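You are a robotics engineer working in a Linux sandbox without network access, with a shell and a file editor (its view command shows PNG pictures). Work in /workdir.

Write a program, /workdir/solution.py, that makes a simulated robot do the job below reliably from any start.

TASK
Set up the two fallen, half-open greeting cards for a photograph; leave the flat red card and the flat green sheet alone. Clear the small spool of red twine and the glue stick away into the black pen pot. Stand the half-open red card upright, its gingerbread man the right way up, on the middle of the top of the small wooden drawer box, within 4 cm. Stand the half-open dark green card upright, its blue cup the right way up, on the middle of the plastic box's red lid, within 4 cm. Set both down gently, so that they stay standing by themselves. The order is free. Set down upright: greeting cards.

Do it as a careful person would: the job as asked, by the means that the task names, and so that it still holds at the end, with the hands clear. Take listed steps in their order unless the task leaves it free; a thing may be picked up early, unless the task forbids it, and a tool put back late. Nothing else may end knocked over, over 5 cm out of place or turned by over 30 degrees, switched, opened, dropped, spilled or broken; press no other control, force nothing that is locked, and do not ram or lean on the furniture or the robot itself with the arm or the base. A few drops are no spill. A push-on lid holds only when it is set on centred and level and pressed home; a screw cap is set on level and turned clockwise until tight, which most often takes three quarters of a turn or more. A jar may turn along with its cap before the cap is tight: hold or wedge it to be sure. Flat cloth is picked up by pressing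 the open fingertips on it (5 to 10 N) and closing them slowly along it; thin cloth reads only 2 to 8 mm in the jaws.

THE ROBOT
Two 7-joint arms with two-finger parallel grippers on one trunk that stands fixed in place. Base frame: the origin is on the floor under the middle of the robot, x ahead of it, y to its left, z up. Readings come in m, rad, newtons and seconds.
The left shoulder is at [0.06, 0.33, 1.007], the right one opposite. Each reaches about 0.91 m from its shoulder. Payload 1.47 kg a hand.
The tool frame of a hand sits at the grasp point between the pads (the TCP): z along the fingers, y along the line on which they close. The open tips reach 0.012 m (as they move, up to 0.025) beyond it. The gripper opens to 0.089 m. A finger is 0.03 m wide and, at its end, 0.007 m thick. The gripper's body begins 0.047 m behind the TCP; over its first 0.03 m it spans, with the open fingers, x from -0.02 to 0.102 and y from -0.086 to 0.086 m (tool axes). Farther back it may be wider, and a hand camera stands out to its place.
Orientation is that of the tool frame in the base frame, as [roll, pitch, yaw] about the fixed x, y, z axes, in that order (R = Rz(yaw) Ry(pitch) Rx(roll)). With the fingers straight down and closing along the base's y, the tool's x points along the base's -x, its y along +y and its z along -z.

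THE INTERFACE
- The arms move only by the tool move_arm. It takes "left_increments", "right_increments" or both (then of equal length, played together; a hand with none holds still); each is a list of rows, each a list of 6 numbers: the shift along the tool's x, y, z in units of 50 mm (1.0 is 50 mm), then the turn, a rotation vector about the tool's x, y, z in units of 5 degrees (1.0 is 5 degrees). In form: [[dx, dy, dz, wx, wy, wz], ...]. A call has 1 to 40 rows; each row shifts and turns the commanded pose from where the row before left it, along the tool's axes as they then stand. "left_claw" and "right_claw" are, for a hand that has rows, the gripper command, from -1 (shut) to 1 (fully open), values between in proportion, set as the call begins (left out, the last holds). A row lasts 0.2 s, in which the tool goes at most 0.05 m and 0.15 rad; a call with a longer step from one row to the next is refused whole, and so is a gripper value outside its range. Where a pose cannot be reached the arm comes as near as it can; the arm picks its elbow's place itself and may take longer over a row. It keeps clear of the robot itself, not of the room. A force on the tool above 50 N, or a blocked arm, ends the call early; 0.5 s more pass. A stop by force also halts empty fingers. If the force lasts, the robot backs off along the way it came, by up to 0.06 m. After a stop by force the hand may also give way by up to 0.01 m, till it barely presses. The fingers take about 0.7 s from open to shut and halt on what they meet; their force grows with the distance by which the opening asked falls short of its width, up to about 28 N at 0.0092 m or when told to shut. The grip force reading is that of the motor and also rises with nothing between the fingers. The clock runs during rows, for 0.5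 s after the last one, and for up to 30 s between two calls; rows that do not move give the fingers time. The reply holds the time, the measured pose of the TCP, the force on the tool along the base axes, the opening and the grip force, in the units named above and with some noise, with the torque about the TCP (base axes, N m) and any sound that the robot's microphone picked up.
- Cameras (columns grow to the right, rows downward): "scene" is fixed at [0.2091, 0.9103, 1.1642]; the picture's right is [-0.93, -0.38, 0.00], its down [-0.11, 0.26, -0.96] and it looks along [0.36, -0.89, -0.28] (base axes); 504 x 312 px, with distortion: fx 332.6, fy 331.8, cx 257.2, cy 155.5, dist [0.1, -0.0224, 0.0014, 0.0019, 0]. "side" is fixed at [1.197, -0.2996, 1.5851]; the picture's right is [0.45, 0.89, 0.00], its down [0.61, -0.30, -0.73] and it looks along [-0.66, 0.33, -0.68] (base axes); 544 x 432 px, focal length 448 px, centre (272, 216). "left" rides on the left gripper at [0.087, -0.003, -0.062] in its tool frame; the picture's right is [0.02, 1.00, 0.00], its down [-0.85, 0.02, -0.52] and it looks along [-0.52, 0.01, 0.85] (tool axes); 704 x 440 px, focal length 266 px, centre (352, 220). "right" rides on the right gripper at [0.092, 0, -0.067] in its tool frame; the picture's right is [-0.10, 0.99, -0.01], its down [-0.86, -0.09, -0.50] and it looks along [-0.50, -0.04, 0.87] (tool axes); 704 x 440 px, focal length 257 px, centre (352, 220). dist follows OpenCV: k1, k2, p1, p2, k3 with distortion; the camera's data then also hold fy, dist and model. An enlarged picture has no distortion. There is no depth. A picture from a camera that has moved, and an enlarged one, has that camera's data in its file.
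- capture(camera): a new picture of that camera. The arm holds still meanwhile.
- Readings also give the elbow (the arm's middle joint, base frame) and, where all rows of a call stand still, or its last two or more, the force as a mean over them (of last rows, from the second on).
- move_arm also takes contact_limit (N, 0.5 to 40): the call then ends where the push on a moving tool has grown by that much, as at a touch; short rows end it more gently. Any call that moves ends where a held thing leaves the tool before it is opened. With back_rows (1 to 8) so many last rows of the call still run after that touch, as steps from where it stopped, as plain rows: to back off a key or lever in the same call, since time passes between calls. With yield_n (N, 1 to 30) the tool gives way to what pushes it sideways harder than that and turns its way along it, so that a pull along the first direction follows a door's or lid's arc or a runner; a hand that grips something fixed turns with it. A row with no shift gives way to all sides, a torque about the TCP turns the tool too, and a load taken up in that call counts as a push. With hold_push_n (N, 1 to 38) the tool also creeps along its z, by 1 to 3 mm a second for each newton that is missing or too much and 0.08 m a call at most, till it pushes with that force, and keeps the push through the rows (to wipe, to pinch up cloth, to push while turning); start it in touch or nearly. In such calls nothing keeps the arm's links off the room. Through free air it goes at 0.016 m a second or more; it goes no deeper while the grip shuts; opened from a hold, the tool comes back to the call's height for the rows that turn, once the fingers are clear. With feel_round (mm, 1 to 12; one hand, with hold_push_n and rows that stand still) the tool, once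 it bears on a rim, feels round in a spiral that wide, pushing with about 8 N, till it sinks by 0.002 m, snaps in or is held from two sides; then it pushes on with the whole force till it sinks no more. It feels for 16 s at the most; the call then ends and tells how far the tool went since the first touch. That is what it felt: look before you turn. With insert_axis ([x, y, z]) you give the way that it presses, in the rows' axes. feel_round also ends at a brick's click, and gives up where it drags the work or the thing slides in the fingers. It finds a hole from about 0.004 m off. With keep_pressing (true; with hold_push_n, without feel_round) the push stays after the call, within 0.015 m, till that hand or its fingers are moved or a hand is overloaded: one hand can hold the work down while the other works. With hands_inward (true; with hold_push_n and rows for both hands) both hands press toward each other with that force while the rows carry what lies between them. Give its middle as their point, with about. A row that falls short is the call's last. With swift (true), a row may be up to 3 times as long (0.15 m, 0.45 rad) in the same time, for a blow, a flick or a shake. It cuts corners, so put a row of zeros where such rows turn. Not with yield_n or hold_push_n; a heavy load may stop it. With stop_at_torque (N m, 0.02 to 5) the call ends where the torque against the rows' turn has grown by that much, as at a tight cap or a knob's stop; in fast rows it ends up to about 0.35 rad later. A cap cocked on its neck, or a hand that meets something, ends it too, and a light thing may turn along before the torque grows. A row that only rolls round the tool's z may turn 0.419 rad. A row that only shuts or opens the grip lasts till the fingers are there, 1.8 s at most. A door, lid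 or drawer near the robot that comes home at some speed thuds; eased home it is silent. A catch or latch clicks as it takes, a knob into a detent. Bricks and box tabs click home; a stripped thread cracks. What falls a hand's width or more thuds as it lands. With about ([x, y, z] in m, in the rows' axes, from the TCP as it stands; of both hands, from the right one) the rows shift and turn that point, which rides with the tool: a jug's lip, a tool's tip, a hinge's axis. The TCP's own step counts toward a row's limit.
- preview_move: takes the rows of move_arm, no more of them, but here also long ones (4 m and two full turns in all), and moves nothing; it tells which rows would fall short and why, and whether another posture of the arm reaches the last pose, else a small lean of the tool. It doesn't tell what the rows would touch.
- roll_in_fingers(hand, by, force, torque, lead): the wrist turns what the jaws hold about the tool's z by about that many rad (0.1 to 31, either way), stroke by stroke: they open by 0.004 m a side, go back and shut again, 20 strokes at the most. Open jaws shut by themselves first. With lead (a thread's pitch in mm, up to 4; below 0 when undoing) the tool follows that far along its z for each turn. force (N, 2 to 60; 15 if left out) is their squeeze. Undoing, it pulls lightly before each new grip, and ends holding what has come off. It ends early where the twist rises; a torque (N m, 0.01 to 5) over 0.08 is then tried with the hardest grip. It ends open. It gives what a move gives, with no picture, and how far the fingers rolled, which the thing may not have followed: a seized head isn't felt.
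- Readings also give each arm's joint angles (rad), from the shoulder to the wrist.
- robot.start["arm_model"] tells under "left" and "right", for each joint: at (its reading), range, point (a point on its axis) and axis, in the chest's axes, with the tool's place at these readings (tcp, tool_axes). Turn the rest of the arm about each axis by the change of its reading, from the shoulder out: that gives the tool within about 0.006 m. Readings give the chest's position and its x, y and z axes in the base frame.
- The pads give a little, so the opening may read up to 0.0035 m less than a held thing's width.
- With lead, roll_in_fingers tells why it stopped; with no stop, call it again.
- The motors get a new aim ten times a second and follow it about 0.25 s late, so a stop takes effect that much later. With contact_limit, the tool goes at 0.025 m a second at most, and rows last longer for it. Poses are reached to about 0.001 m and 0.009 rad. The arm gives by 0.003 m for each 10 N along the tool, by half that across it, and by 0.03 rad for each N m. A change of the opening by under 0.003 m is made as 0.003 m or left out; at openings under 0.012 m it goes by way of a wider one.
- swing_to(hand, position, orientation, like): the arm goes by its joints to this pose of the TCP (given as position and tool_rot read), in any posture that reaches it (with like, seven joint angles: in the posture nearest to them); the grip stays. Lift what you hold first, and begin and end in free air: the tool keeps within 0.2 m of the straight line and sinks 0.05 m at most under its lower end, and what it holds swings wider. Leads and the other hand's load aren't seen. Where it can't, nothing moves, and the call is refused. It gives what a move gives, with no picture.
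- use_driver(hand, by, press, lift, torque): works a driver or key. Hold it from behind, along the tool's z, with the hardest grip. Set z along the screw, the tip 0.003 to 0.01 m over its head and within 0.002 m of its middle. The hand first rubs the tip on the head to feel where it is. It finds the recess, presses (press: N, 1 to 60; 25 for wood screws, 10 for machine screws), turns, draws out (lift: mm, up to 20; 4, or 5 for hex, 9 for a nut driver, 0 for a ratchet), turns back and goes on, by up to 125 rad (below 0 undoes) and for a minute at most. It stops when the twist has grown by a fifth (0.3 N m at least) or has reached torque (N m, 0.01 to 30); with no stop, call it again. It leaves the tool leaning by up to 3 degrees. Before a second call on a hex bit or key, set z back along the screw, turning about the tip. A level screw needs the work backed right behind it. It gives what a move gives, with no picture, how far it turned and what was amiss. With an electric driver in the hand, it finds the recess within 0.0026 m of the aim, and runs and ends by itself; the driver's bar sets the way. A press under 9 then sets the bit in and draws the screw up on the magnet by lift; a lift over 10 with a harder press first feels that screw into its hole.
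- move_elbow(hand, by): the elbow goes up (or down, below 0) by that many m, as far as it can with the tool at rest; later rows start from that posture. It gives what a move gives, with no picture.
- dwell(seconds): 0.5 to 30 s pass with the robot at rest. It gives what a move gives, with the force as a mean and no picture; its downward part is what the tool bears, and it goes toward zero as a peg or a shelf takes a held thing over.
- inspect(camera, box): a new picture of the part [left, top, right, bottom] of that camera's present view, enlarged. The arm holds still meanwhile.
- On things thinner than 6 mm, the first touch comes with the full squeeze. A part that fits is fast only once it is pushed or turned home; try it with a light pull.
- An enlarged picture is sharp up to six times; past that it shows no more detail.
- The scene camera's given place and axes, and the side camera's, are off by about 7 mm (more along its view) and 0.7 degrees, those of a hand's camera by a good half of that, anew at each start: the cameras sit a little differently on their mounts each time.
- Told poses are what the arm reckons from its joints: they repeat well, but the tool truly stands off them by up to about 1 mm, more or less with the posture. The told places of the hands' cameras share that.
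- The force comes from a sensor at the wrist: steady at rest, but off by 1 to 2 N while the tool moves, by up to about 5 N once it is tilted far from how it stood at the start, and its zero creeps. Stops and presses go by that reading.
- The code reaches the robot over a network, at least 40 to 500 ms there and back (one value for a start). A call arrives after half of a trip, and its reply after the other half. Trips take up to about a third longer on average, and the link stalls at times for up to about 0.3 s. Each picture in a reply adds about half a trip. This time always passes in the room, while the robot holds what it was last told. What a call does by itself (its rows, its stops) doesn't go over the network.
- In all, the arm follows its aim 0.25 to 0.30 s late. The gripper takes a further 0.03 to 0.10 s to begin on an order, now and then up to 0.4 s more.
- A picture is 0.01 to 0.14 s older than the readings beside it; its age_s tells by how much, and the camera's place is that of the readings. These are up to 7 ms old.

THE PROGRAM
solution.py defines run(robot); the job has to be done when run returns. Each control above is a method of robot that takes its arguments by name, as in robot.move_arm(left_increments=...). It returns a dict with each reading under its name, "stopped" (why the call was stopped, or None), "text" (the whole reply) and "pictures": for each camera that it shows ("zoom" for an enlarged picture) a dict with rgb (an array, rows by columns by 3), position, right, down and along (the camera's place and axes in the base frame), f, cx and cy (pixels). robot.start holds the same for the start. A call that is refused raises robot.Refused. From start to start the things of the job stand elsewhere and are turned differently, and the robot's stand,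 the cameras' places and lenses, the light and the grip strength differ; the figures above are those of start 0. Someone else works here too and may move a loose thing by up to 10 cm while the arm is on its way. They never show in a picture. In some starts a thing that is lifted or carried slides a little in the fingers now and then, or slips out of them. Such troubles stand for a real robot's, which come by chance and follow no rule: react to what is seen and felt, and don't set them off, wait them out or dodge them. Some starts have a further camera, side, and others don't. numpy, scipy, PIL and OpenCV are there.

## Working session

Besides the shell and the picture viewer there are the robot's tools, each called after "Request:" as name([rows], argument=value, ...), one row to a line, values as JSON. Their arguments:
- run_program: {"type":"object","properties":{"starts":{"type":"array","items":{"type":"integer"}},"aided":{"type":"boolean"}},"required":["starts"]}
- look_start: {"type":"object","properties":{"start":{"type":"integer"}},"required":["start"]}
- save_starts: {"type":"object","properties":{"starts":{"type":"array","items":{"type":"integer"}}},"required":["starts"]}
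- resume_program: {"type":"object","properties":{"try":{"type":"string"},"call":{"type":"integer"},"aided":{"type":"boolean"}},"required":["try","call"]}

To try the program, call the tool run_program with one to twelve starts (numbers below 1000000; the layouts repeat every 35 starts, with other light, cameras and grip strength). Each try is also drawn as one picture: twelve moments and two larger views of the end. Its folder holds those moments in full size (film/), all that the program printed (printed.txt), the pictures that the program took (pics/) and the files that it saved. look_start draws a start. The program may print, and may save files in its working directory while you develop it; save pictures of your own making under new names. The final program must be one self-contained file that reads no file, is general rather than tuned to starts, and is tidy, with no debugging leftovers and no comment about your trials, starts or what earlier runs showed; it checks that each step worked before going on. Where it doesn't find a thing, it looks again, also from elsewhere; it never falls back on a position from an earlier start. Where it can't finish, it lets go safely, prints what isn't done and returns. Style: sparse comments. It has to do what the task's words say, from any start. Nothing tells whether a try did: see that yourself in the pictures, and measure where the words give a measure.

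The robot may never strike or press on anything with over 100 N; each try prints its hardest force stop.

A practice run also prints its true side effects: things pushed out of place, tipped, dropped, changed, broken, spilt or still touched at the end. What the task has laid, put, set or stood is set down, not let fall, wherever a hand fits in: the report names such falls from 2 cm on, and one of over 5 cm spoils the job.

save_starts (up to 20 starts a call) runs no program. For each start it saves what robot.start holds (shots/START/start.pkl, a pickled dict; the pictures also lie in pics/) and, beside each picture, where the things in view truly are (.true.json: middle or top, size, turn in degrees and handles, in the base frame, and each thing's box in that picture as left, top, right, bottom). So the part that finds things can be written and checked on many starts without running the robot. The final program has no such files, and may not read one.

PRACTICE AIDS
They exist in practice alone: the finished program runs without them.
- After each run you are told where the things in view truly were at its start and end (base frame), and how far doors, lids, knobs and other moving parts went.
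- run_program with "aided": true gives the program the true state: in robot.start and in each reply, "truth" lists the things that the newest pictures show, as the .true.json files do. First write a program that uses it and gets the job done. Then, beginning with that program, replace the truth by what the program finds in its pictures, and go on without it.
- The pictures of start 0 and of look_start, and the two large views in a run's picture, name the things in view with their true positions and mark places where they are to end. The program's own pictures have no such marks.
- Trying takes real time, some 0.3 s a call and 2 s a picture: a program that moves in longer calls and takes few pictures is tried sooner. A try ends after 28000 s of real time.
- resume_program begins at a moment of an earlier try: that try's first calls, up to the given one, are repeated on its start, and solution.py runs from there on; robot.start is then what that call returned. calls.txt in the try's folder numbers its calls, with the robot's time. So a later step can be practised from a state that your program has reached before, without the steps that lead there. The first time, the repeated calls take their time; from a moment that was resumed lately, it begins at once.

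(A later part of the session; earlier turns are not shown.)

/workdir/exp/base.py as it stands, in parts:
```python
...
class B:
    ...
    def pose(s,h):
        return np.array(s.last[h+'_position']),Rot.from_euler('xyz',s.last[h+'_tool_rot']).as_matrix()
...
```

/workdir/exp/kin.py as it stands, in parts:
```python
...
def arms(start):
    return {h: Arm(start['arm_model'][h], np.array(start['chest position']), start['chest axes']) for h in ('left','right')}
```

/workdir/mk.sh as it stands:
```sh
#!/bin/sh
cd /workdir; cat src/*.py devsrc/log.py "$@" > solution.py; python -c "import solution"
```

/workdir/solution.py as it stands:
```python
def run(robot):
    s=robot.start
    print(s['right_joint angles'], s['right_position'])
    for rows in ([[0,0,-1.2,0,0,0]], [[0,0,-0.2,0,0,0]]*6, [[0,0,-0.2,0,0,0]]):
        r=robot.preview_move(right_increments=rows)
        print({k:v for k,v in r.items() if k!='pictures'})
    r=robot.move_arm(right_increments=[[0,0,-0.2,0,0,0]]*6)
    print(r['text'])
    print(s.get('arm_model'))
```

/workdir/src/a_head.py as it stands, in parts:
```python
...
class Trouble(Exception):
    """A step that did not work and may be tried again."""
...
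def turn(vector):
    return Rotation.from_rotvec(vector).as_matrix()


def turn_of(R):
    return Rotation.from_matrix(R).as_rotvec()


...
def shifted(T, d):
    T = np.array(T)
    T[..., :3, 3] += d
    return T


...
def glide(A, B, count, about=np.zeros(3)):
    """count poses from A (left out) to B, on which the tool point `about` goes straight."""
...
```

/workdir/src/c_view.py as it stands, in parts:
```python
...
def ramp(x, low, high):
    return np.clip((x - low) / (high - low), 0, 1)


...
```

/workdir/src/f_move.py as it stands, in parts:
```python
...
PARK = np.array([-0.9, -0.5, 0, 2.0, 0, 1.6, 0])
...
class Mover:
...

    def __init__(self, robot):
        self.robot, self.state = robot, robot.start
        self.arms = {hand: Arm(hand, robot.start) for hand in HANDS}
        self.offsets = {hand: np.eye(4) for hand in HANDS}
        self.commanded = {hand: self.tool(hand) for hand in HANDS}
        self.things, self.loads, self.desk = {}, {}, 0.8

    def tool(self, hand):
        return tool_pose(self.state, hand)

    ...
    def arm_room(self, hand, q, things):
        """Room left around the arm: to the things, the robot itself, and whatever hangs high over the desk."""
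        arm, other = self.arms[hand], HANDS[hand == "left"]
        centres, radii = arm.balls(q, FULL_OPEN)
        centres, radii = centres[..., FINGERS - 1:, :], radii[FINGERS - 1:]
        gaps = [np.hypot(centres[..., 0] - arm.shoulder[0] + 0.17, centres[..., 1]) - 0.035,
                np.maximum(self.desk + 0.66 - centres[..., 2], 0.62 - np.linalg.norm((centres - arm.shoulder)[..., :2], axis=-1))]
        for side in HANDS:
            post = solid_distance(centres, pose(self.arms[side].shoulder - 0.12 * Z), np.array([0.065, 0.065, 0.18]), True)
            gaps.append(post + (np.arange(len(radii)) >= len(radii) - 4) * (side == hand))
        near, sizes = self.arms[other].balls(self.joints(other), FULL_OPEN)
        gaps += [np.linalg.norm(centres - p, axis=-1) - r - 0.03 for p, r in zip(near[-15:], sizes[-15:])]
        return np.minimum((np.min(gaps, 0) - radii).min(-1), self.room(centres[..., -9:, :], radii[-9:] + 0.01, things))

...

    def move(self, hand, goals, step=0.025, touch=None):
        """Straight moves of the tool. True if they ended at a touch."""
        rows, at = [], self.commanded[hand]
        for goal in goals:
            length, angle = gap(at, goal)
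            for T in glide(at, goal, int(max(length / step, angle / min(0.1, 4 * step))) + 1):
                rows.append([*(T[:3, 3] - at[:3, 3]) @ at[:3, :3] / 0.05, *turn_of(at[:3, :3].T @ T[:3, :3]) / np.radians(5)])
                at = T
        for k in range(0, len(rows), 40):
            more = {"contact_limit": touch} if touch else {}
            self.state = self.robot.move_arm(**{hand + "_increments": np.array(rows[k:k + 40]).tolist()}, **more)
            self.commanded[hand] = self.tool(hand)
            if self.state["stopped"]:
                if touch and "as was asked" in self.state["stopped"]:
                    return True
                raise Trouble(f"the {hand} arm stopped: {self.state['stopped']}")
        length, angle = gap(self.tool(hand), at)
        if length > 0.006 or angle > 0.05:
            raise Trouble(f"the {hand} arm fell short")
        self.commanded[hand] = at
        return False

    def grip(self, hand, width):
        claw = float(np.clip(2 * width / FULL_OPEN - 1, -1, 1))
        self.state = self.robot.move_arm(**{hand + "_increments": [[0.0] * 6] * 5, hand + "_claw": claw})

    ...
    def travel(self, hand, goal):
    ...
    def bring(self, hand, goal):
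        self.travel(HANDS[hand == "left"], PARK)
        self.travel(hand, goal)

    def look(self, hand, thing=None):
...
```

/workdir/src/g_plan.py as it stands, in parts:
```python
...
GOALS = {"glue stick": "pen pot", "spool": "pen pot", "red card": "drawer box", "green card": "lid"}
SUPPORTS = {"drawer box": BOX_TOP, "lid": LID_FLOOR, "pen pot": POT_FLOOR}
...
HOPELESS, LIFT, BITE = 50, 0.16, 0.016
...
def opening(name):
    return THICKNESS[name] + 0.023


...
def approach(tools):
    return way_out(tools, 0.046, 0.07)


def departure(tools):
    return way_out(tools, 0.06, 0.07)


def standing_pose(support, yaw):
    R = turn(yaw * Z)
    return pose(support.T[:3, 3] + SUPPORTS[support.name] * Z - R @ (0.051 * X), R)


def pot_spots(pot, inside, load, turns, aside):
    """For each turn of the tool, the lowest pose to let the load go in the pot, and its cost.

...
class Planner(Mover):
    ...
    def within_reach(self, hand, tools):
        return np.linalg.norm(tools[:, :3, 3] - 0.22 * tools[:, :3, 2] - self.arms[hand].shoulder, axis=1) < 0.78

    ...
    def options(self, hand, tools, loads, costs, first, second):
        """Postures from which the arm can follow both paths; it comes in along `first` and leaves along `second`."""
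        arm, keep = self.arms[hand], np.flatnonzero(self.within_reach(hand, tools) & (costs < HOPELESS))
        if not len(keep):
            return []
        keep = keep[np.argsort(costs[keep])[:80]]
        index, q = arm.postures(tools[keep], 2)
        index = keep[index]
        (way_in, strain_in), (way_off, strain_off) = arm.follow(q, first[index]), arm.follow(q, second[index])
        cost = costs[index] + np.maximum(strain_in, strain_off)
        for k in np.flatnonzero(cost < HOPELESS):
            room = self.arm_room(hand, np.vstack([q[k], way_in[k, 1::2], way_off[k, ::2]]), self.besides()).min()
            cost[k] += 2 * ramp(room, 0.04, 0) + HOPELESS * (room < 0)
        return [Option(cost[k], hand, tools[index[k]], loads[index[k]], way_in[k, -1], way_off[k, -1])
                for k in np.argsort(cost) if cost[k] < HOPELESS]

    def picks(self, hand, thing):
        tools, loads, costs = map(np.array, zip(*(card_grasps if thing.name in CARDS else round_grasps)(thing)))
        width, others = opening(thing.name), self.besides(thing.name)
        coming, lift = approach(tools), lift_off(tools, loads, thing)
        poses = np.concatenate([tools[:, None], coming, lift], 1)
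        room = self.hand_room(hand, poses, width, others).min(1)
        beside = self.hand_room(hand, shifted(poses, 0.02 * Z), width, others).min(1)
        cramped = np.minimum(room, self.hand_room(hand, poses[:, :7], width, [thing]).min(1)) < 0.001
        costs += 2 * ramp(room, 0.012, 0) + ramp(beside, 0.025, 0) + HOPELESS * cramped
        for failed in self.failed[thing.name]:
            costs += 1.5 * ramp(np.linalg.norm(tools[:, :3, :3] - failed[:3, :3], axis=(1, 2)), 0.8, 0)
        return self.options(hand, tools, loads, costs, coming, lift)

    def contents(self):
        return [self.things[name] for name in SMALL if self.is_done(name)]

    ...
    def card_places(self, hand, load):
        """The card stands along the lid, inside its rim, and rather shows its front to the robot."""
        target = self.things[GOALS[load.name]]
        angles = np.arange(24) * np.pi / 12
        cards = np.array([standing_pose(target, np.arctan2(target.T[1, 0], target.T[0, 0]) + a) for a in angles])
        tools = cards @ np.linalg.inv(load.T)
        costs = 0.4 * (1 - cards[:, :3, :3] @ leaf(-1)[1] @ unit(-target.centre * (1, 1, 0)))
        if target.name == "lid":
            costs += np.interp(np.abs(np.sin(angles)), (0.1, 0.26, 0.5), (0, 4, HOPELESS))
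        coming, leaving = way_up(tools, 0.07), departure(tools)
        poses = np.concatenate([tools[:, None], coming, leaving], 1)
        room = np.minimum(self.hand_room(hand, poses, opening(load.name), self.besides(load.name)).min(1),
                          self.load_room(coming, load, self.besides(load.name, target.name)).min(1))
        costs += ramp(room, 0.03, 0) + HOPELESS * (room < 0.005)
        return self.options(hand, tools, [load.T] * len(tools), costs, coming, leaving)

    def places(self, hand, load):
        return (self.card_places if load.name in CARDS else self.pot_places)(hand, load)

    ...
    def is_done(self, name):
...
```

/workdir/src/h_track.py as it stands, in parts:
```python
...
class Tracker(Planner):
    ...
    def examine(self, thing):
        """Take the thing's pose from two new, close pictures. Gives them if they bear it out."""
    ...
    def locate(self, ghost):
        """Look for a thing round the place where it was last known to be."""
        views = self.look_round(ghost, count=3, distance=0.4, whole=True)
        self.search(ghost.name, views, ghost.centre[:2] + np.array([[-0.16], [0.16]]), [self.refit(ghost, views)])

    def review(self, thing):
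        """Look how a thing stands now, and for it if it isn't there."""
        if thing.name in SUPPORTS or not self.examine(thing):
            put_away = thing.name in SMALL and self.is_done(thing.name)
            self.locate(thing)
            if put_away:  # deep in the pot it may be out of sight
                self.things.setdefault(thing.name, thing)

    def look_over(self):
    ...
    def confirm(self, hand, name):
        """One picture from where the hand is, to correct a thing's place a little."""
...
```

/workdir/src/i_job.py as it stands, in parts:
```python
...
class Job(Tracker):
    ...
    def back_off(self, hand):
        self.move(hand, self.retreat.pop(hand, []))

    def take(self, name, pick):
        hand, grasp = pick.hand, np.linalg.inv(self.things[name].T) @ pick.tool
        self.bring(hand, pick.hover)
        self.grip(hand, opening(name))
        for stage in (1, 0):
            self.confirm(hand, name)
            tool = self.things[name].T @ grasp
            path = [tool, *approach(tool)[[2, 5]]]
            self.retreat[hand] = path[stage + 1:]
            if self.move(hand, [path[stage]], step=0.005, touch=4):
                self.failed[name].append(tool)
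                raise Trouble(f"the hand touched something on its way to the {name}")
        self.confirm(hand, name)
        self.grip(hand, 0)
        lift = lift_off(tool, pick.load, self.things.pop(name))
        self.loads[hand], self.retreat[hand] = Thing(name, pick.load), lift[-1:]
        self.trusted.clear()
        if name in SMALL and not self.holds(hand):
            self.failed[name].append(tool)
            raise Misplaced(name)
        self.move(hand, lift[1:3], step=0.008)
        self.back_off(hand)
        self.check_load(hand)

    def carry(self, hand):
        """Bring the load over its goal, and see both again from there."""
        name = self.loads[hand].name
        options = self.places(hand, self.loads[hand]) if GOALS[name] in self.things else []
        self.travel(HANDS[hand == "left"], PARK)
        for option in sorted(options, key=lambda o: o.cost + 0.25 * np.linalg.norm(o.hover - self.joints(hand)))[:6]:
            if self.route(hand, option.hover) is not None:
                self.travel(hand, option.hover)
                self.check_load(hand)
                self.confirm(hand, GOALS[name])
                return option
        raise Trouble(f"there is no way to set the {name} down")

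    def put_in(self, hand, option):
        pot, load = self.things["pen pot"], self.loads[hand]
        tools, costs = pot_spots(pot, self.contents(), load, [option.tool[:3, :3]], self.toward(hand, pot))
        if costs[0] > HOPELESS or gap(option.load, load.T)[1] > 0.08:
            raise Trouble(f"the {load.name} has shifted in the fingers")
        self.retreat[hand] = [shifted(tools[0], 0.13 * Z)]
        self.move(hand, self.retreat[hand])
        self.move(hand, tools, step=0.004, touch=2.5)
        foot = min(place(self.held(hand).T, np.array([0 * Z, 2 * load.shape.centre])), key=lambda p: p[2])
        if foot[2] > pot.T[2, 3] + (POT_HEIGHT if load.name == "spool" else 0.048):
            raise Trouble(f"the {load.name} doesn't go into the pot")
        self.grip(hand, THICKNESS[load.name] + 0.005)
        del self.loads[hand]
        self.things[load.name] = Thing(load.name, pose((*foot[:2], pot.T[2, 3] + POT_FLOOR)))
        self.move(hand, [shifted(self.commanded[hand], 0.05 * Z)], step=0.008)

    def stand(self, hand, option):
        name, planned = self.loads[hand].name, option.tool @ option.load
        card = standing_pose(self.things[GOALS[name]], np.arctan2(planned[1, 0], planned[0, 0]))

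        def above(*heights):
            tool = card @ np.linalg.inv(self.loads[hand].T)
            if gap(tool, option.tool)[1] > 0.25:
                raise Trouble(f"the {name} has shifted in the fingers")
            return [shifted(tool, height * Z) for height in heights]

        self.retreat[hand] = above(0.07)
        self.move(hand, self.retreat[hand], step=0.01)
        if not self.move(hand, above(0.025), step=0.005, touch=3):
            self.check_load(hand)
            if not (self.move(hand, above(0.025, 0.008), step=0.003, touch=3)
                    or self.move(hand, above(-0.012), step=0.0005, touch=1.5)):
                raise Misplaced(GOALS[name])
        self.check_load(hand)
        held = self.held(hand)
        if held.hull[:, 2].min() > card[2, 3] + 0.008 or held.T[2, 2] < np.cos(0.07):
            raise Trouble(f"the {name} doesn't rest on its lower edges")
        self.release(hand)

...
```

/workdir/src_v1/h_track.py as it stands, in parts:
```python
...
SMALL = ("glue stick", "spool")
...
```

```bash
cd /workdir && python - <<'E'
def sub(p,a,b):
    s=open(p).read(); assert s.count(a)==1,(p,a,s.count(a)); open(p,'w').write(s.replace(a,b))
p='src/f_move.py'
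sub(p,'''            gaps.append(post + (np.arange(len(radii)) >= len(radii) - 4) * (side == hand))
''','''            gaps.append(post + (np.arange(len(radii)) >= len(radii) - 4 if side == hand else -0.045))
''')
sub(p,'''    def move(self, hand, goals, step=0.025, touch=None):
        """Straight moves of the tool. True if they ended at a touch."""
        rows, at = [], self.commanded[hand]
        for goal in goals:
            length, angle = gap(at, goal)
            for T in glide(at, goal, int(max(length / step, angle / min(0.1, 4 * step))) + 1):
                rows.append([*(T[:3, 3] - at[:3, 3]) @ at[:3, :3] / 0.05, *turn_of(at[:3, :3].T @ T[:3, :3]) / np.radians(5)])
                at = T
        for k in range(0, len(rows), 40):
            more = {"contact_limit": touch} if touch else {}
            self.state = self.robot.move_arm(**{hand + "_increments": np.array(rows[k:k + 40]).tolist()}, **more)
''','''    def rows(self, hand, goals, step):
        rows, at = [], self.commanded[hand]
        for goal in goals:
            length, angle = gap(at, goal)
            for T in glide(at, goal, int(max(length / step, angle / min(0.1, 4 * step))) + 1):
                change, at = np.linalg.inv(at) @ T, T
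                rows.append(np.r_[change[:3, 3] / 0.05, turn_of(change[:3, :3]) / np.radians(5)].tolist())
        return rows

    def rehearse(self, hand, tool, goals):
        """Ask the robot whether it can follow this path, which leads by the pose `tool`."""
        reply = self.robot.preview_move(**{hand + "_increments": self.rows(hand, goals, 0.04)[:40]})
        if "fall short" in reply["text"]:
            self.failed.append(tool)
            raise Trouble(f"the {hand} arm can't follow its path")

    def move(self, hand, goals, step=0.025, touch=None):
        """Straight moves of the tool. True if they ended at a touch."""
        rows, at = self.rows(hand, goals, step), goals[-1]
        for k in range(0, len(rows), 40):
            more = {"contact_limit": touch} if touch else {}
            self.state = self.robot.move_arm(**{hand + "_increments": rows[k:k + 40]}, **more)
''')
sub(p,'''        self.things, self.loads, self.desk = {}, {}, 0.8
''','''        self.things, self.loads, self.desk = {}, {}, 0.8
        self.failed = []  # tool poses at which something went wrong
''')
p='src/g_plan.py'
sub(p,'''    def __init__(self, robot):
        super().__init__(robot)
        self.failed = {name: [] for name in GOALS}  # tool poses of grasps that didn't work

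''','')
sub(p,'''        for failed in self.failed[thing.name]:
            costs += 1.5 * ramp(np.linalg.norm(tools[:, :3, :3] - failed[:3, :3], axis=(1, 2)), 0.8, 0)
''','')
sub(p,'''        arm, keep = self.arms[hand], np.flatnonzero(self.within_reach(hand, tools) & (costs < HOPELESS))
''','''        for failed in self.failed:
            costs = costs + 2 * ramp(np.linalg.norm((tools - failed)[:, :3] * (1, 1, 1, 10), axis=(1, 2)), 0.8, 0)
        arm, keep = self.arms[hand], np.flatnonzero(self.within_reach(hand, tools) & (costs < HOPELESS))
''')
sub(p,'''def standing_pose(support, yaw):
    R = turn(yaw * Z)
    return pose(support.T[:3, 3] + SUPPORTS[support.name] * Z - R @ (0.051 * X), R)
''','''def standing_pose(support, yaw):
    """A card on the middle of its support; on the lid, equally far from both long rims."""
    R, across = turn(yaw * Z), support.T[:3, 1]
    feet = (SHAPES["red card"].hull - 0.051 * X) @ R.T @ across
    aside = across * (feet.min() + feet.max()) / 2 * (support.name == "lid")
    return pose(support.T[:3, 3] + SUPPORTS[support.name] * Z - R @ (0.051 * X) - aside, R)
''')
sub(p,'''        """The card stands along the lid, inside its rim, and rather shows its front to the robot."""
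''','''        """The card rather shows its front to the robot. It stands level along the lid, or across it on both rims."""
''')
sub(p,'''            costs += np.interp(np.abs(np.sin(angles)), (0.1, 0.26, 0.5), (0, 4, HOPELESS))
''','''            costs += np.tile([0, 0.7, 4, 7, 7, 6, 2, 6, 7, 7, 4, 0.7], 2)
''')
p='src/i_job.py'
sub(p,'''        self.move(hand, self.retreat.pop(hand, []))
''','''        if hand in self.retreat:
            self.move(hand, self.retreat.pop(hand))
''')
s=open(p).read().replace("self.failed[name].append","self.failed.append"); open(p,'w').write(s)
sub(p,'''        self.grip(hand, opening(name))
        for stage''','''        self.rehearse(hand, pick.tool, [approach(pick.tool)[2], pick.tool, shifted(pick.tool, LIFT * Z)])
        self.grip(hand, opening(name))
        for stage''')
sub(p,'''        options = self.places(hand, self.loads[hand]) if GOALS[name] in self.things else []
        self.travel(HANDS[hand == "left"], PARK)
''','''        self.travel(HANDS[hand == "left"], PARK)
        options = self.places(hand, self.loads[hand]) if GOALS[name] in self.things else []
''')
sub(p,'''                self.confirm(hand, GOALS[name])
                return option
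''','''                self.confirm(hand, GOALS[name])
                self.rehearse(hand, option.tool, [option.tool, *departure(option.tool)[2:6 * (name in CARDS):3]])
                return option
''')
p='src/h_track.py'
sub(p,'''        if thing.name in SUPPORTS or not self.examine(thing):
            put_away = thing.name in SMALL and self.is_done(thing.name)
            self.locate(thing)
            if put_away:  # deep in the pot it may be out of sight
                self.things.setdefault(thing.name, thing)
''','''        inside = self.contents()
        if thing.name in SUPPORTS or not self.examine(thing):
            self.locate(thing)
        if thing in inside:  # deep in the pot it may be out of sight
            self.things.setdefault(thing.name, thing)
        if thing.name == "pen pot" and thing.name not in self.trusted:
            for inner in inside:
                self.review(inner)
''')
E
./mk.sh; (timeout 570 python t11.py $(seq 0 17) > v/p1.txt &  timeout 570 python t11.py $(seq 18 34) > v/p2.txt; wait); cat v/p1.txt v/p2.txt
```

```text
 0  | glu l 0.7 2s t14/5 l8 fall0 [-20   4] | spo l 2.6 4s t0/14 l14 fall72 [16  4] | red r 1.6 1s a38 d0 s1 yaw-140 | gre r 1.3 1s a38 d0 s1 yaw-89
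 1  | glu l 1.6 1s t42/46 l4 fall0 [19 -6] | spo l 3.2 2s t27/42 l14 fall84 [-4 16] | red l 7.4 0s a5 d38 s1 yaw95 | gre r 1.3 1s a37 d0 s1 yaw-92
 2  | glu l 1.0 2s t27/19 l8 fall0 [-20   4] | spo l 2.5 4s t14/27 l14 fall59 [16 -3] | red r 2.2 1s a50 d18 s1 yaw-140 | gre r 1.3 1s a38 d0 s1 yaw-89
 3  | glu l 0.8 2s t27/19 l8 fall0 [-20   4] | spo l 2.7 4s t14/27 l14 fall66 [ 13 -10] | red r 2.7 0s a50 d0 s1 yaw-158 | gre r 1.3 1s a37 d0 s1 yaw-85
 4  | glu l 1.3 2s t27/36 l8 fall0 [ 13 -15] | spo l 3.5 2s t14/42 l27 fall81 [ 6 15] | red l 2.2 1s a37 d0 s1 yaw126 | gre r 1.7 1s a38 d0 s1 yaw108
 5  | glu l 0.9 2s t14/5 l8 fall0 [-20  -3] | spo l 2.4 4s t14/14 l0 fall43 [10  0] | red l 1.9 1s a37 d0 s1 yaw-120 | gre r 3.9 1s a38 d9 s1 yaw-138
 6  | glu l 0.8 2s t27/19 l8 fall0 [-17   4] | spo l 2.5 4s t14/28 l14 fall66 [16  3] | red r 1.9 1s a37 d9 s1 yaw-126 | gre r 1.3 1s a38 d0 s1 yaw-101
 7  | glu l 0.8 2s t28/19 l8 fall0 [-20  -4] | spo l 2.4 4s t14/28 l14 fall58 [16  3] | red r 3.0 0s a50 d0 s1 yaw-137 | gre r 1.3 1s a37 d0 s1 yaw-86
 8  | glu l 0.9 2s t27/19 l8 fall0 [-20   4] | spo l 2.3 4s t14/27 l14 fall46 [16 -3] | red r 1.5 1s a38 d9 s1 yaw-134 | gre r 1.3 1s a37 d0 s1 yaw-92
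 9  | glu r 0.6 3s t28/19 l8 fall0 [-17   1] | spo r 2.6 5s t14/27 l13 fall68 [16 -3] | red r 3.0 1s a50 d0 s1 yaw-149 | gre r 1.3 1s a38 d0 s1 yaw-89
10  | glu l 0.6 3s t14/5 l8 fall0 [-19   5] | spo l 2.4 5s t14/27 l13 fall64 [14 -6] | red r 2.1 1s a38 d0 s1 yaw-133 | gre r 1.3 1s a38 d0 s1 yaw-95
11  | glu l 0.9 3s t28/19 l8 fall0 [-16  12] | spo l 2.5 4s t14/27 l13 fall64 [16 -3] | red r 1.4 1s a38 d0 s1 yaw-117 | gre r 1.3 1s a38 d0 s1 yaw-105
12  | glu l 0.6 2s t14/5 l8 fall0 [-20   4] | spo l 2.2 3s t14/14 l0 fall43 [10 -3] | red r 1.9 1s a38 d0 s1 yaw-133 | gre r 1.3 1s a37 d0 s1 yaw-85
13  | glu l 1.0 2s t27/36 l8 fall0 [ 12 -16] | spo l 2.8 3s t14/28 l14 fall82 [-14   8] | red r 3.0 1s a50 d0 s1 yaw-138 | gre r 1.3 1s a38 d0 s1 yaw-81
14  | glu l 0.6 3s t14/5 l8 fall0 [-20   4] | spo l 2.2 4s t14/14 l0 fall43 [10 -3] | red l 2.7 1s a50 d0 s1 yaw162 | gre r 1.3 1s a38 d0 s1 yaw-83
15  | glu l 0.6 2s t27/19 l8 fall0 [-16  12] | spo l 2.5 4s t14/27 l14 fall62 [16 -3] | red r 1.4 1s a38 d0 s1 yaw-125 | gre r 1.3 1s a38 d0 s1 yaw-104
16  | glu l 0.5 3s t14/5 l8 fall0 [-19   5] | spo l 2.4 5s t14/27 l14 fall64 [14 -6] | red l 2.9 0s a50 d0 s1 yaw160 | gre r 1.3 1s a38 d0 s1 yaw-83
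17  | glu l 1.2 2s t42/33 l8 fall0 [-14  -5] | spo l 2.9 2s t14/42 l28 fall71 [20  2] | red r 3.6 0s a50 d0 s1 yaw-133 | gre r 1.3 1s a38 d0 s1 yaw-78
18  | glu l 0.8 2s t28/19 l8 fall0 [-17   1] | spo l 2.6 3s t14/28 l14 fall69 [16  4] | red r 2.6 1s a50 d0 s1 yaw-146 | gre r 1.3 1s a38 d0 s1 yaw-88
19  | glu l 0.7 3s t14/5 l8 fall0 [-19   5] | spo l 2.6 4s t27/28 l0 fall60 [12  3] | red l 7.1 0s a5 d38 s1 yaw81 | gre r 1.3 1s a37 d0 s1 yaw-80
20  | glu l 1.3 2s t42/33 l8 fall0 [-14  -5] | spo l 2.9 2s t14/27 l13 fall76 [16  2] | red r 1.4 1s a38 d0 s1 yaw-128 | gre r 1.3 1s a38 d0 s1 yaw-96
21  | glu l 1.0 2s t27/19 l8 fall0 [-17   4] | spo l 2.7 3s t14/27 l14 fall65 [16 -3] | red r 1.6 1s a38 d9 s1 yaw-129 | gre r 1.3 1s a38 d0 s1 yaw-109
22  | glu l 0.8 2s t28/19 l8 fall0 [-16  12] | spo l 2.5 4s t14/27 l14 fall66 [16 -3] | red r 1.7 1s a38 d9 s1 yaw-135 | gre r 1.3 1s a38 d0 s1 yaw-95
23  | glu l 0.7 2s t14/5 l8 fall0 [-20   4] | spo l 2.4 5s t14/27 l13 fall58 [16 -3] | red l 2.8 0s a50 d9 s1 yaw171 | gre r 1.3 1s a37 d0 s1 yaw-71
24  | glu l 0.8 2s t27/19 l8 fall0 [-17   4] | spo l 2.5 3s t14/27 l13 fall66 [16  3] | red r 1.4 1s a38 d0 s1 yaw-139 | gre r 1.3 1s a38 d0 s1 yaw-113
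25  | glu l 1.0 2s t27/19 l8 fall0 [-17   4] | spo l 2.7 3s t14/28 l14 fall66 [16  3] | red r 1.8 1s a38 d9 s1 yaw-135 | gre r 1.3 1s a38 d0 s1 yaw-105
26  | glu r 1.2 2s t42/46 l4 fall0 [16 12] | spo l 2.9 2s t14/27 l14 fall81 [-14  -9] | red l 7.1 0s a5 d38 s1 yaw98 | gre r 1.3 1s a38 d0 s1 yaw-79
27  | glu l 0.7 2s t27/19 l8 fall0 [-17   8] | spo l 2.8 4s t27/27 l0 fall50 [10 -5] | red r 3.3 1s a50 d0 s1 yaw-152 | gre r 1.3 1s a37 d0 s1 yaw-86
28  | glu l 0.6 3s t27/19 l8 fall0 [-12  16] | spo l 2.6 6s t14/27 l14 fall70 [14 -9] | red l 2.5 0s a50 d9 s1 yaw135 | gre r 1.3 1s a37 d0 s1 yaw-85
29  | glu l 1.2 2s t42/33 l8 fall0 [-10  11] | spo l 2.9 3s t14/28 l14 fall82 [-11  11] | red r 1.9 1s a37 d9 s1 yaw-141 | gre r 1.3 1s a38 d0 s1 yaw-109
30  | glu r 0.3 3s t14/5 l8 fall0 [-20   3] | spo r 2.6 3s t27/27 l0 fall60 [10 -8] | red r 4.8 0s a38 d18 s1 yaw-161 | gre r 1.3 1s a37 d0 s1 yaw-129
31  | glu l 1.1 2s t28/23 l4 fall0 [-11   4] | spo r 2.8 3s t0/27 l27 fall80 [-13   3] | red r 3.1 0s a50 d0 s1 yaw-144 | gre r 1.4 1s a38 d0 s1 yaw-74
32  | glu l 0.7 3s t14/5 l8 fall0 [-19  -5] | spo l 2.2 4s t14/14 l0 fall43 [10  3] | red r 1.4 1s a38 d0 s1 yaw-125 | gre r 1.3 1s a38 d0 s1 yaw-96
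33  | glu l 1.2 2s t42/33 l8 fall0 [-10  10] | spo l 3.2 3s t14/42 l27 fall78 [ 12 -16] | red r 1.3 1s a37 d9 s1 yaw-141 | gre r 1.3 1s a38 d0 s1 yaw-106
34  | glu l 0.5 4s t14/5 l8 fall0 [-19   5] | spo l 2.6 5s t14/27 l13 fall61 [16  3] | red r 1.3 1s a38 d9 s1 yaw-144 | gre r 1.3 1s a37 d0 s1 yaw-86
```

```bash
cd /workdir && cat > sub.py <<'E'
def sub(p,a,b):
    p='/workdir/src/'+p if '/' not in p else p
    s=open(p).read(); assert s.count(a)==1,(p,a,s.count(a)); open(p,'w').write(s.replace(a,b))
E
python - <<'E'
from sub import sub
p='i_job.py'
sub(p,'''                self.rehearse(hand, option.tool, [option.tool, *departure(option.tool)[2:6 * (name in CARDS):3]])
''','')
sub(p,'''        self.retreat[hand] = [shifted(tools[0], 0.13 * Z)]
''','''        self.rehearse(hand, option.tool, tools)
        self.retreat[hand] = [shifted(tools[0], 0.13 * Z)]
''')
sub(p,'''        self.retreat[hand] = above(0.07)
''','''        self.rehearse(hand, option.tool, [*above(0.07, 0), *departure(*above(0))[[2, 5]]])
        self.retreat[hand] = above(0.07)
''')
E
./mk.sh; df -h /workdir | tail -1
```

```text
/dev/vda        252G  2.2G   79G   3% /
```

Request:
run_program(starts=[5,9,13,19,26,30], aided=true)

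```text
start 5: the program ran to its end; ended at 361 s after 231 calls; force stops 0; side effects: none; picture: runs/021_start5/film.png
truly, at the start (base frame, m): twine spool middle [0.457, 0.487, 0.77], turned -52.0 degrees; pen pot middle [0.59, 0.685, 0.81], turned -110.0 degrees; glue stick middle [0.131, 0.552, 0.803], turned 123.0 degrees; gingerbread greeting card middle [0.39, 0.392, 0.782], turned -29.0 degrees; small drawer box middle [0.721, 0.395, 0.818], turned -45.0 degrees; cocoa thank-you card middle [0.672, 0.047, 0.782], turned -27.0 degrees; lid middle [0.54, 0.267, 0.813], turned -48.0 degrees; buttons drawer middle [0.648, 0.455, 0.839], slid to 0.0 (shut 0.0, open 0.095); scrap box middle [0.54, 0.267, 0.784], turned -48.0 degrees; foam drawer middle [0.648, 0.455, 0.778], slid to 0.0 (shut 0.0, open 0.095); bells drawer middle [0.714, 0.388, 0.839], slid to 0.0 (shut 0.0, open 0.095)
truly, at the end (base frame, m): twine spool middle [0.605, 0.685, 0.781], turned 67.0 degrees; pen pot middle [0.59, 0.684, 0.81], turned -111.0 degrees; glue stick middle [0.567, 0.681, 0.813], turned -175.0 degrees; gingerbread greeting card middle [0.724, 0.379, 0.956], turned -151.0 degrees; small drawer box middle [0.721, 0.395, 0.818], turned -45.0 degrees; cocoa thank-you card middle [0.542, 0.254, 0.896], turned -154.0 degrees; lid middle [0.54, 0.267, 0.814], turned -48.0 degrees
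truly, parts that move: buttons drawer slides from 0 (shut) to 95 (open) mm: 0 at the start, 0 to 0 on the way, 0 at the end; foam drawer slides from 0 (shut) to 95 (open) mm: 0 at the start, 0 to 0 on the way, 0 at the end; bells drawer slides from 0 (shut) to 95 (open) mm: 0 at the start, 0 to 0 on the way, 0 at the end; twine drawer slides from 0 (shut) to 95 (open) mm: 0 at the start, 0 to 0 on the way, 0 at the end; gems drawer slides from 0 (shut) to 95 (open) mm: 0 at the start, 0 to 0 on the way, 0 at the end; spare drawer slides from 0 (shut) to 95 (open) mm: 0 at the start, 0 to 0 on the way, 0 at the end; pull tab slides from 0 (shut) to 12 (open) mm: 0 at the start, 0 to 0 on the way, 0 at the end; blending foam slides from 0 (shut) to 5 (open) mm: -0 at the start, -0 to -0 on the way, -0 at the end
Trying again: the green card doesn't rest on its lower edges
Trying again: the green card doesn't rest on its lower edges
Trying again: the green card doesn't rest on its lower edges
All done.

start 9: the program ran to its end; ended at 388 s after 232 calls; force stops 0; side effects: none; picture: runs/021_start9/film.png
truly, at the start (base frame, m): twine spool middle [0.612, 0.012, 0.782], turned -96.0 degrees; pen pot middle [0.728, -0.02, 0.822], turned 95.0 degrees; glue stick middle [0.488, 0.271, 0.815], turned 6.0 degrees; gingerbread greeting card middle [0.497, -0.009, 0.794], turned -73.0 degrees; small drawer box middle [0.74, -0.239, 0.83], turned -90.0 degrees; cocoa thank-you card middle [0.457, -0.454, 0.794], turned -72.0 degrees; lid middle [0.501, -0.204, 0.826], turned -89.0 degrees; scrap box middle [0.501, -0.204, 0.797], turned -89.0 degrees
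truly, at the end (base frame, m): twine spool middle [0.74, -0.015, 0.793], turned -104.0 degrees; pen pot middle [0.728, -0.02, 0.822], turned 95.0 degrees; glue stick middle [0.71, -0.01, 0.825], turned -16.0 degrees; gingerbread greeting card middle [0.738, -0.253, 0.968], turned -166.0 degrees; small drawer box middle [0.74, -0.239, 0.83], turned -90.0 degrees; cocoa thank-you card middle [0.512, -0.212, 0.904], turned -106.0 degrees; lid middle [0.501, -0.204, 0.826], turned -89.0 degrees
truly, parts that move: buttons drawer slides from 0 (shut) to 95 (open) mm: 0 at the start, 0 to 0 on the way, 0 at the end; foam drawer slides from 0 (shut) to 95 (open) mm: 0 at the start, 0 to 0 on the way, 0 at the end; bells drawer slides from 0 (shut) to 95 (open) mm: 0 at the start, 0 to 0 on the way, 0 at the end; pull tab slides from 0 (shut) to 12 (open) mm: 0 at the start, 0 to 0 on the way, 0 at the end; twine drawer slides from 0 (shut) to 95 (open) mm: 0 at the start, 0 to 0 on the way, 0 at the end; spare drawer slides from 0 (shut) to 95 (open) mm: 0 at the start, 0 to 0 on the way, 0 at the end; gems drawer slides from 0 (shut) to 95 (open) mm: 0 at the start, 0 to 0 on the way, 0 at the end; blending foam slides from 0 (shut) to 5 (open) mm: -0 at the start, -0 to -0 on the way, -0 at the end
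All done.

start 13: the program ran to its end; ended at 337 s after 211 calls; force stops 0; side effects: none; picture: runs/021_start13/film.png
truly, at the start (base frame, m): twine spool middle [0.648, 0.039, 0.777], turned -94.0 degrees; pen pot middle [0.804, 0.065, 0.817], turned 172.0 degrees; glue stick middle [0.681, 0.219, 0.81], turned 57.0 degrees; gingerbread greeting card middle [0.534, 0.014, 0.79], turned -71.0 degrees; small drawer box middle [0.782, -0.203, 0.825], turned -93.0 degrees; cocoa thank-you card middle [0.511, -0.432, 0.79], turned -69.0 degrees; lid middle [0.551, -0.193, 0.821], turned -81.0 degrees
truly, at the end (base frame, m): twine spool middle [0.799, 0.076, 0.788], turned -112.0 degrees; pen pot middle [0.804, 0.064, 0.817], turned 172.0 degrees; glue stick middle [0.814, 0.047, 0.82], turned 71.0 degrees; gingerbread greeting card middle [0.787, -0.211, 0.963], turned -154.0 degrees; small drawer box middle [0.782, -0.203, 0.825], turned -93.0 degrees; cocoa thank-you card middle [0.565, -0.196, 0.899], turned -97.0 degrees; lid middle [0.551, -0.193, 0.821], turned -81.0 degrees
truly, parts that move: buttons drawer slides from 0 (shut) to 95 (open) mm: 0 at the start, 0 to 0 on the way, 0 at the end; bells drawer slides from 0 (shut) to 95 (open) mm: 0 at the start, 0 to 0 on the way, 0 at the end; foam drawer slides from 0 (shut) to 95 (open) mm: 0 at the start, 0 to 0 on the way, 0 at the end; gems drawer slides from 0 (shut) to 95 (open) mm: 0 at the start, 0 to 0 on the way, 0 at the end; pull tab slides from 0 (shut) to 12 (open) mm: 0 at the start, 0 to 0 on the way, 0 at the end; twine drawer slides from 0 (shut) to 95 (open) mm: 0 at the start, 0 to 0 on the way, 0 at the end; spare drawer slides from 0 (shut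) to 95 (open) mm: 0 at the start, 0 to 0 on the way, 0 at the end; blending foam slides from 0 (shut) to 5 (open) mm: -0 at the start, -0 to -0 on the way, -0 at the end
All done.

start 19: the program ran to its end; ended at 355 s after 196 calls; force stops 0; side effects: none; picture: runs/021_start19/film.png
truly, at the start (base frame, m): twine spool middle [0.618, 0.1, 0.782], turned -93.0 degrees; pen pot middle [0.716, 0.095, 0.821], turned 10.0 degrees; glue stick middle [0.461, 0.162, 0.814], turned 7.0 degrees; gingerbread greeting card middle [0.504, 0.072, 0.794], turned -70.0 degrees; small drawer box middle [0.745, -0.145, 0.83], turned -83.0 degrees; cocoa thank-you card middle [0.49, -0.374, 0.794], turned -68.0 degrees; lid middle [0.518, -0.122, 0.825], turned -80.0 degrees; scrap box middle [0.518, -0.122, 0.796], turned -80.0 degrees; ink pad lid middle [0.594, -0.34, 0.797], turned -93.0 degrees; ink pad middle [0.594, -0.34, 0.793], turned -93.0 degrees
truly, at the end (base frame, m): twine spool middle [0.727, 0.098, 0.792], turned -104.0 degrees; pen pot middle [0.715, 0.096, 0.821], turned 10.0 degrees; glue stick middle [0.694, 0.1, 0.825], turned 7.0 degrees; gingerbread greeting card middle [0.734, -0.139, 0.968], turned 66.0 degrees; small drawer box middle [0.745, -0.145, 0.83], turned -83.0 degrees; cocoa thank-you card middle [0.531, -0.126, 0.904], turned -95.0 degrees; lid middle [0.518, -0.122, 0.825], turned -80.0 degrees
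truly, parts that move: pull tab slides from 0 (shut) to 12 (open) mm: 0 at the start, 0 to 0 on the way, 0 at the end; buttons drawer slides from 0 (shut) to 95 (open) mm: 0 at the start, 0 to 0 on the way, 0 at the end; bells drawer slides from 0 (shut) to 95 (open) mm: 0 at the start, 0 to 0 on the way, 0 at the end; foam drawer slides from 0 (shut) to 95 (open) mm: 0 at the start, 0 to 0 on the way, 0 at the end; gems drawer slides from 0 (shut) to 95 (open) mm: 0 at the start, 0 to 0 on the way, 0 at the end; twine drawer slides from 0 (shut) to 95 (open) mm: 0 at the start, 0 to 0 on the way, 0 at the end; spare drawer slides from 0 (shut) to 95 (open) mm: 0 at the start, 0 to 0 on the way, 0 at the end; glass cleaner spray trigger turns from 0 (shut) to 20 (open) degrees: -0 at the start, -0 to -0 on the way, -0 at the end
All done.

start 26: the program ran to its end; ended at 423 s after 227 calls; force stops 0; side effects: none; picture: runs/021_start26/film.png
truly, at the start (base frame, m): twine spool middle [0.663, 0.044, 0.781], turned -97.0 degrees; pen pot middle [0.823, 0.07, 0.821], turned 174.0 degrees; glue stick middle [0.554, 0.3, 0.814], turned -9.0 degrees; gingerbread greeting card middle [0.547, 0.024, 0.794], turned -73.0 degrees; small drawer box middle [0.787, -0.2, 0.829], turned -97.0 degrees; cocoa thank-you card middle [0.505, -0.42, 0.794], turned -72.0 degrees; lid middle [0.545, -0.177, 0.825], turned -79.0 degrees; scrap box middle [0.545, -0.177, 0.796], turned -79.0 degrees
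truly, at the end (base frame, m): twine spool middle [0.839, 0.065, 0.792], turned -156.0 degrees; pen pot middle [0.823, 0.07, 0.821], turned 174.0 degrees; glue stick middle [0.81, 0.072, 0.824], turned -24.0 degrees; gingerbread greeting card middle [0.774, -0.204, 0.967], turned 82.0 degrees; small drawer box middle [0.787, -0.2, 0.829], turned -97.0 degrees; cocoa thank-you card middle [0.559, -0.183, 0.904], turned -95.0 degrees; lid middle [0.545, -0.177, 0.825], turned -79.0 degrees
truly, parts that move: buttons drawer slides from 0 (shut) to 95 (open) mm: 0 at the start, 0 to 0 on the way, 0 at the end; bells drawer slides from 0 (shut) to 95 (open) mm: 0 at the start, 0 to 0 on the way, 0 at the end; foam drawer slides from 0 (shut) to 95 (open) mm: 0 at the start, 0 to 0 on the way, 0 at the end; gems drawer slides from 0 (shut) to 95 (open) mm: 0 at the start, 0 to 0 on the way, 0 at the end; twine drawer slides from 0 (shut) to 95 (open) mm: 0 at the start, 0 to 0 on the way, 0 at the end; spare drawer slides from 0 (shut) to 95 (open) mm: 0 at the start, 0 to 0 on the way, 0 at the end; pull tab slides from 0 (shut) to 12 (open) mm: 0 at the start, 0 to 0 on the way, 0 at the end; blending foam slides from 0 (shut) to 5 (open) mm: -0 at the start, -0 to -0 on the way, -0 at the end
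Trying again: the pen pot isn't where it should be
All done.

start 30: the program ran to its end; ended at 342 s after 214 calls; force stops 0; side effects: none; picture: runs/021_start30/film.png
truly, at the start (base frame, m): twine spool middle [0.605, -0.316, 0.772], turned -131.0 degrees; pen pot middle [0.666, -0.375, 0.812], turned -66.0 degrees; glue stick middle [0.585, -0.076, 0.805], turned -116.0 degrees; gingerbread greeting card middle [0.499, -0.267, 0.784], turned -108.0 degrees; small drawer box middle [0.564, -0.597, 0.82], turned -116.0 degrees; cocoa thank-you card middle [0.213, -0.61, 0.784], turned -106.0 degrees; lid middle [0.399, -0.441, 0.815], turned -129.0 degrees; scrap box middle [0.399, -0.441, 0.786], turned -129.0 degrees; bells drawer middle [0.555, -0.593, 0.841], slid to 0.0 (shut 0.0, open 0.095); buttons drawer middle [0.596, -0.509, 0.841], slid to 0.0 (shut 0.0, open 0.095); ink pad lid middle [0.316, -0.647, 0.787], turned -131.0 degrees; twine drawer middle [0.515, -0.677, 0.841], slid to 0.0 (shut 0.0, open 0.095); ink pad middle [0.316, -0.647, 0.783], turned -131.0 degrees; ink pad lid middle [0.316, -0.647, 0.769], turned -131.0 degrees; ink pad middle [0.316, -0.647, 0.764], turned -131.0 degrees; gems drawer middle [0.555, -0.593, 0.78], slid to 0.0 (shut 0.0, open 0.095)
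truly, at the end (base frame, m): twine spool middle [0.677, -0.376, 0.783], turned -143.0 degrees; pen pot middle [0.666, -0.375, 0.812], turned -66.0 degrees; glue stick middle [0.645, -0.371, 0.815], turned -152.0 degrees; gingerbread greeting card middle [0.554, -0.605, 0.958], turned 138.0 degrees; small drawer box middle [0.564, -0.597, 0.82], turned -116.0 degrees; cocoa thank-you card middle [0.402, -0.455, 0.894], turned -145.0 degrees; lid middle [0.399, -0.441, 0.816], turned -129.0 degrees; ink pad lid middle [0.316, -0.647, 0.787], turned -131.0 degrees; ink pad middle [0.316, -0.647, 0.783], turned -131.0 degrees; ink pad lid middle [0.316, -0.647, 0.769], turned -131.0 degrees; ink pad middle [0.316, -0.647, 0.764], turned -131.0 degrees; twine drawer middle [0.515, -0.677, 0.841], slid to 0.0 (shut 0.0, open 0.095); scrap box middle [0.399, -0.441, 0.786], turned -129.0 degrees; bells drawer middle [0.555, -0.593, 0.841], slid to 0.0 (shut 0.0, open 0.095)
truly, parts that move: bells drawer slides from 0 (shut) to 95 (open) mm: 0 at the start, 0 to 0 on the way, 0 at the end; buttons drawer slides from 0 (shut) to 95 (open) mm: 0 at the start, 0 to 0 on the way, 0 at the end; twine drawer slides from 0 (shut) to 95 (open) mm: 0 at the start, 0 to 0 on the way, 0 at the end; gems drawer slides from 0 (shut) to 95 (open) mm: 0 at the start, 0 to 0 on the way, 0 at the end; foam drawer slides from 0 (shut) to 95 (open) mm: 0 at the start, 0 to 0 on the way, 0 at the end; spare drawer slides from 0 (shut) to 95 (open) mm: 0 at the start, 0 to 0 on the way, 0 at the end; blending foam slides from 0 (shut) to 5 (open) mm: -0 at the start, -0 to -0 on the way, -0 at the end; pull tab slides from 0 (shut) to 12 (open) mm: 0 at the start, 0 to 0 on the way, 0 at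 the end
Trying again: the red card isn't where it should be
All done.
```

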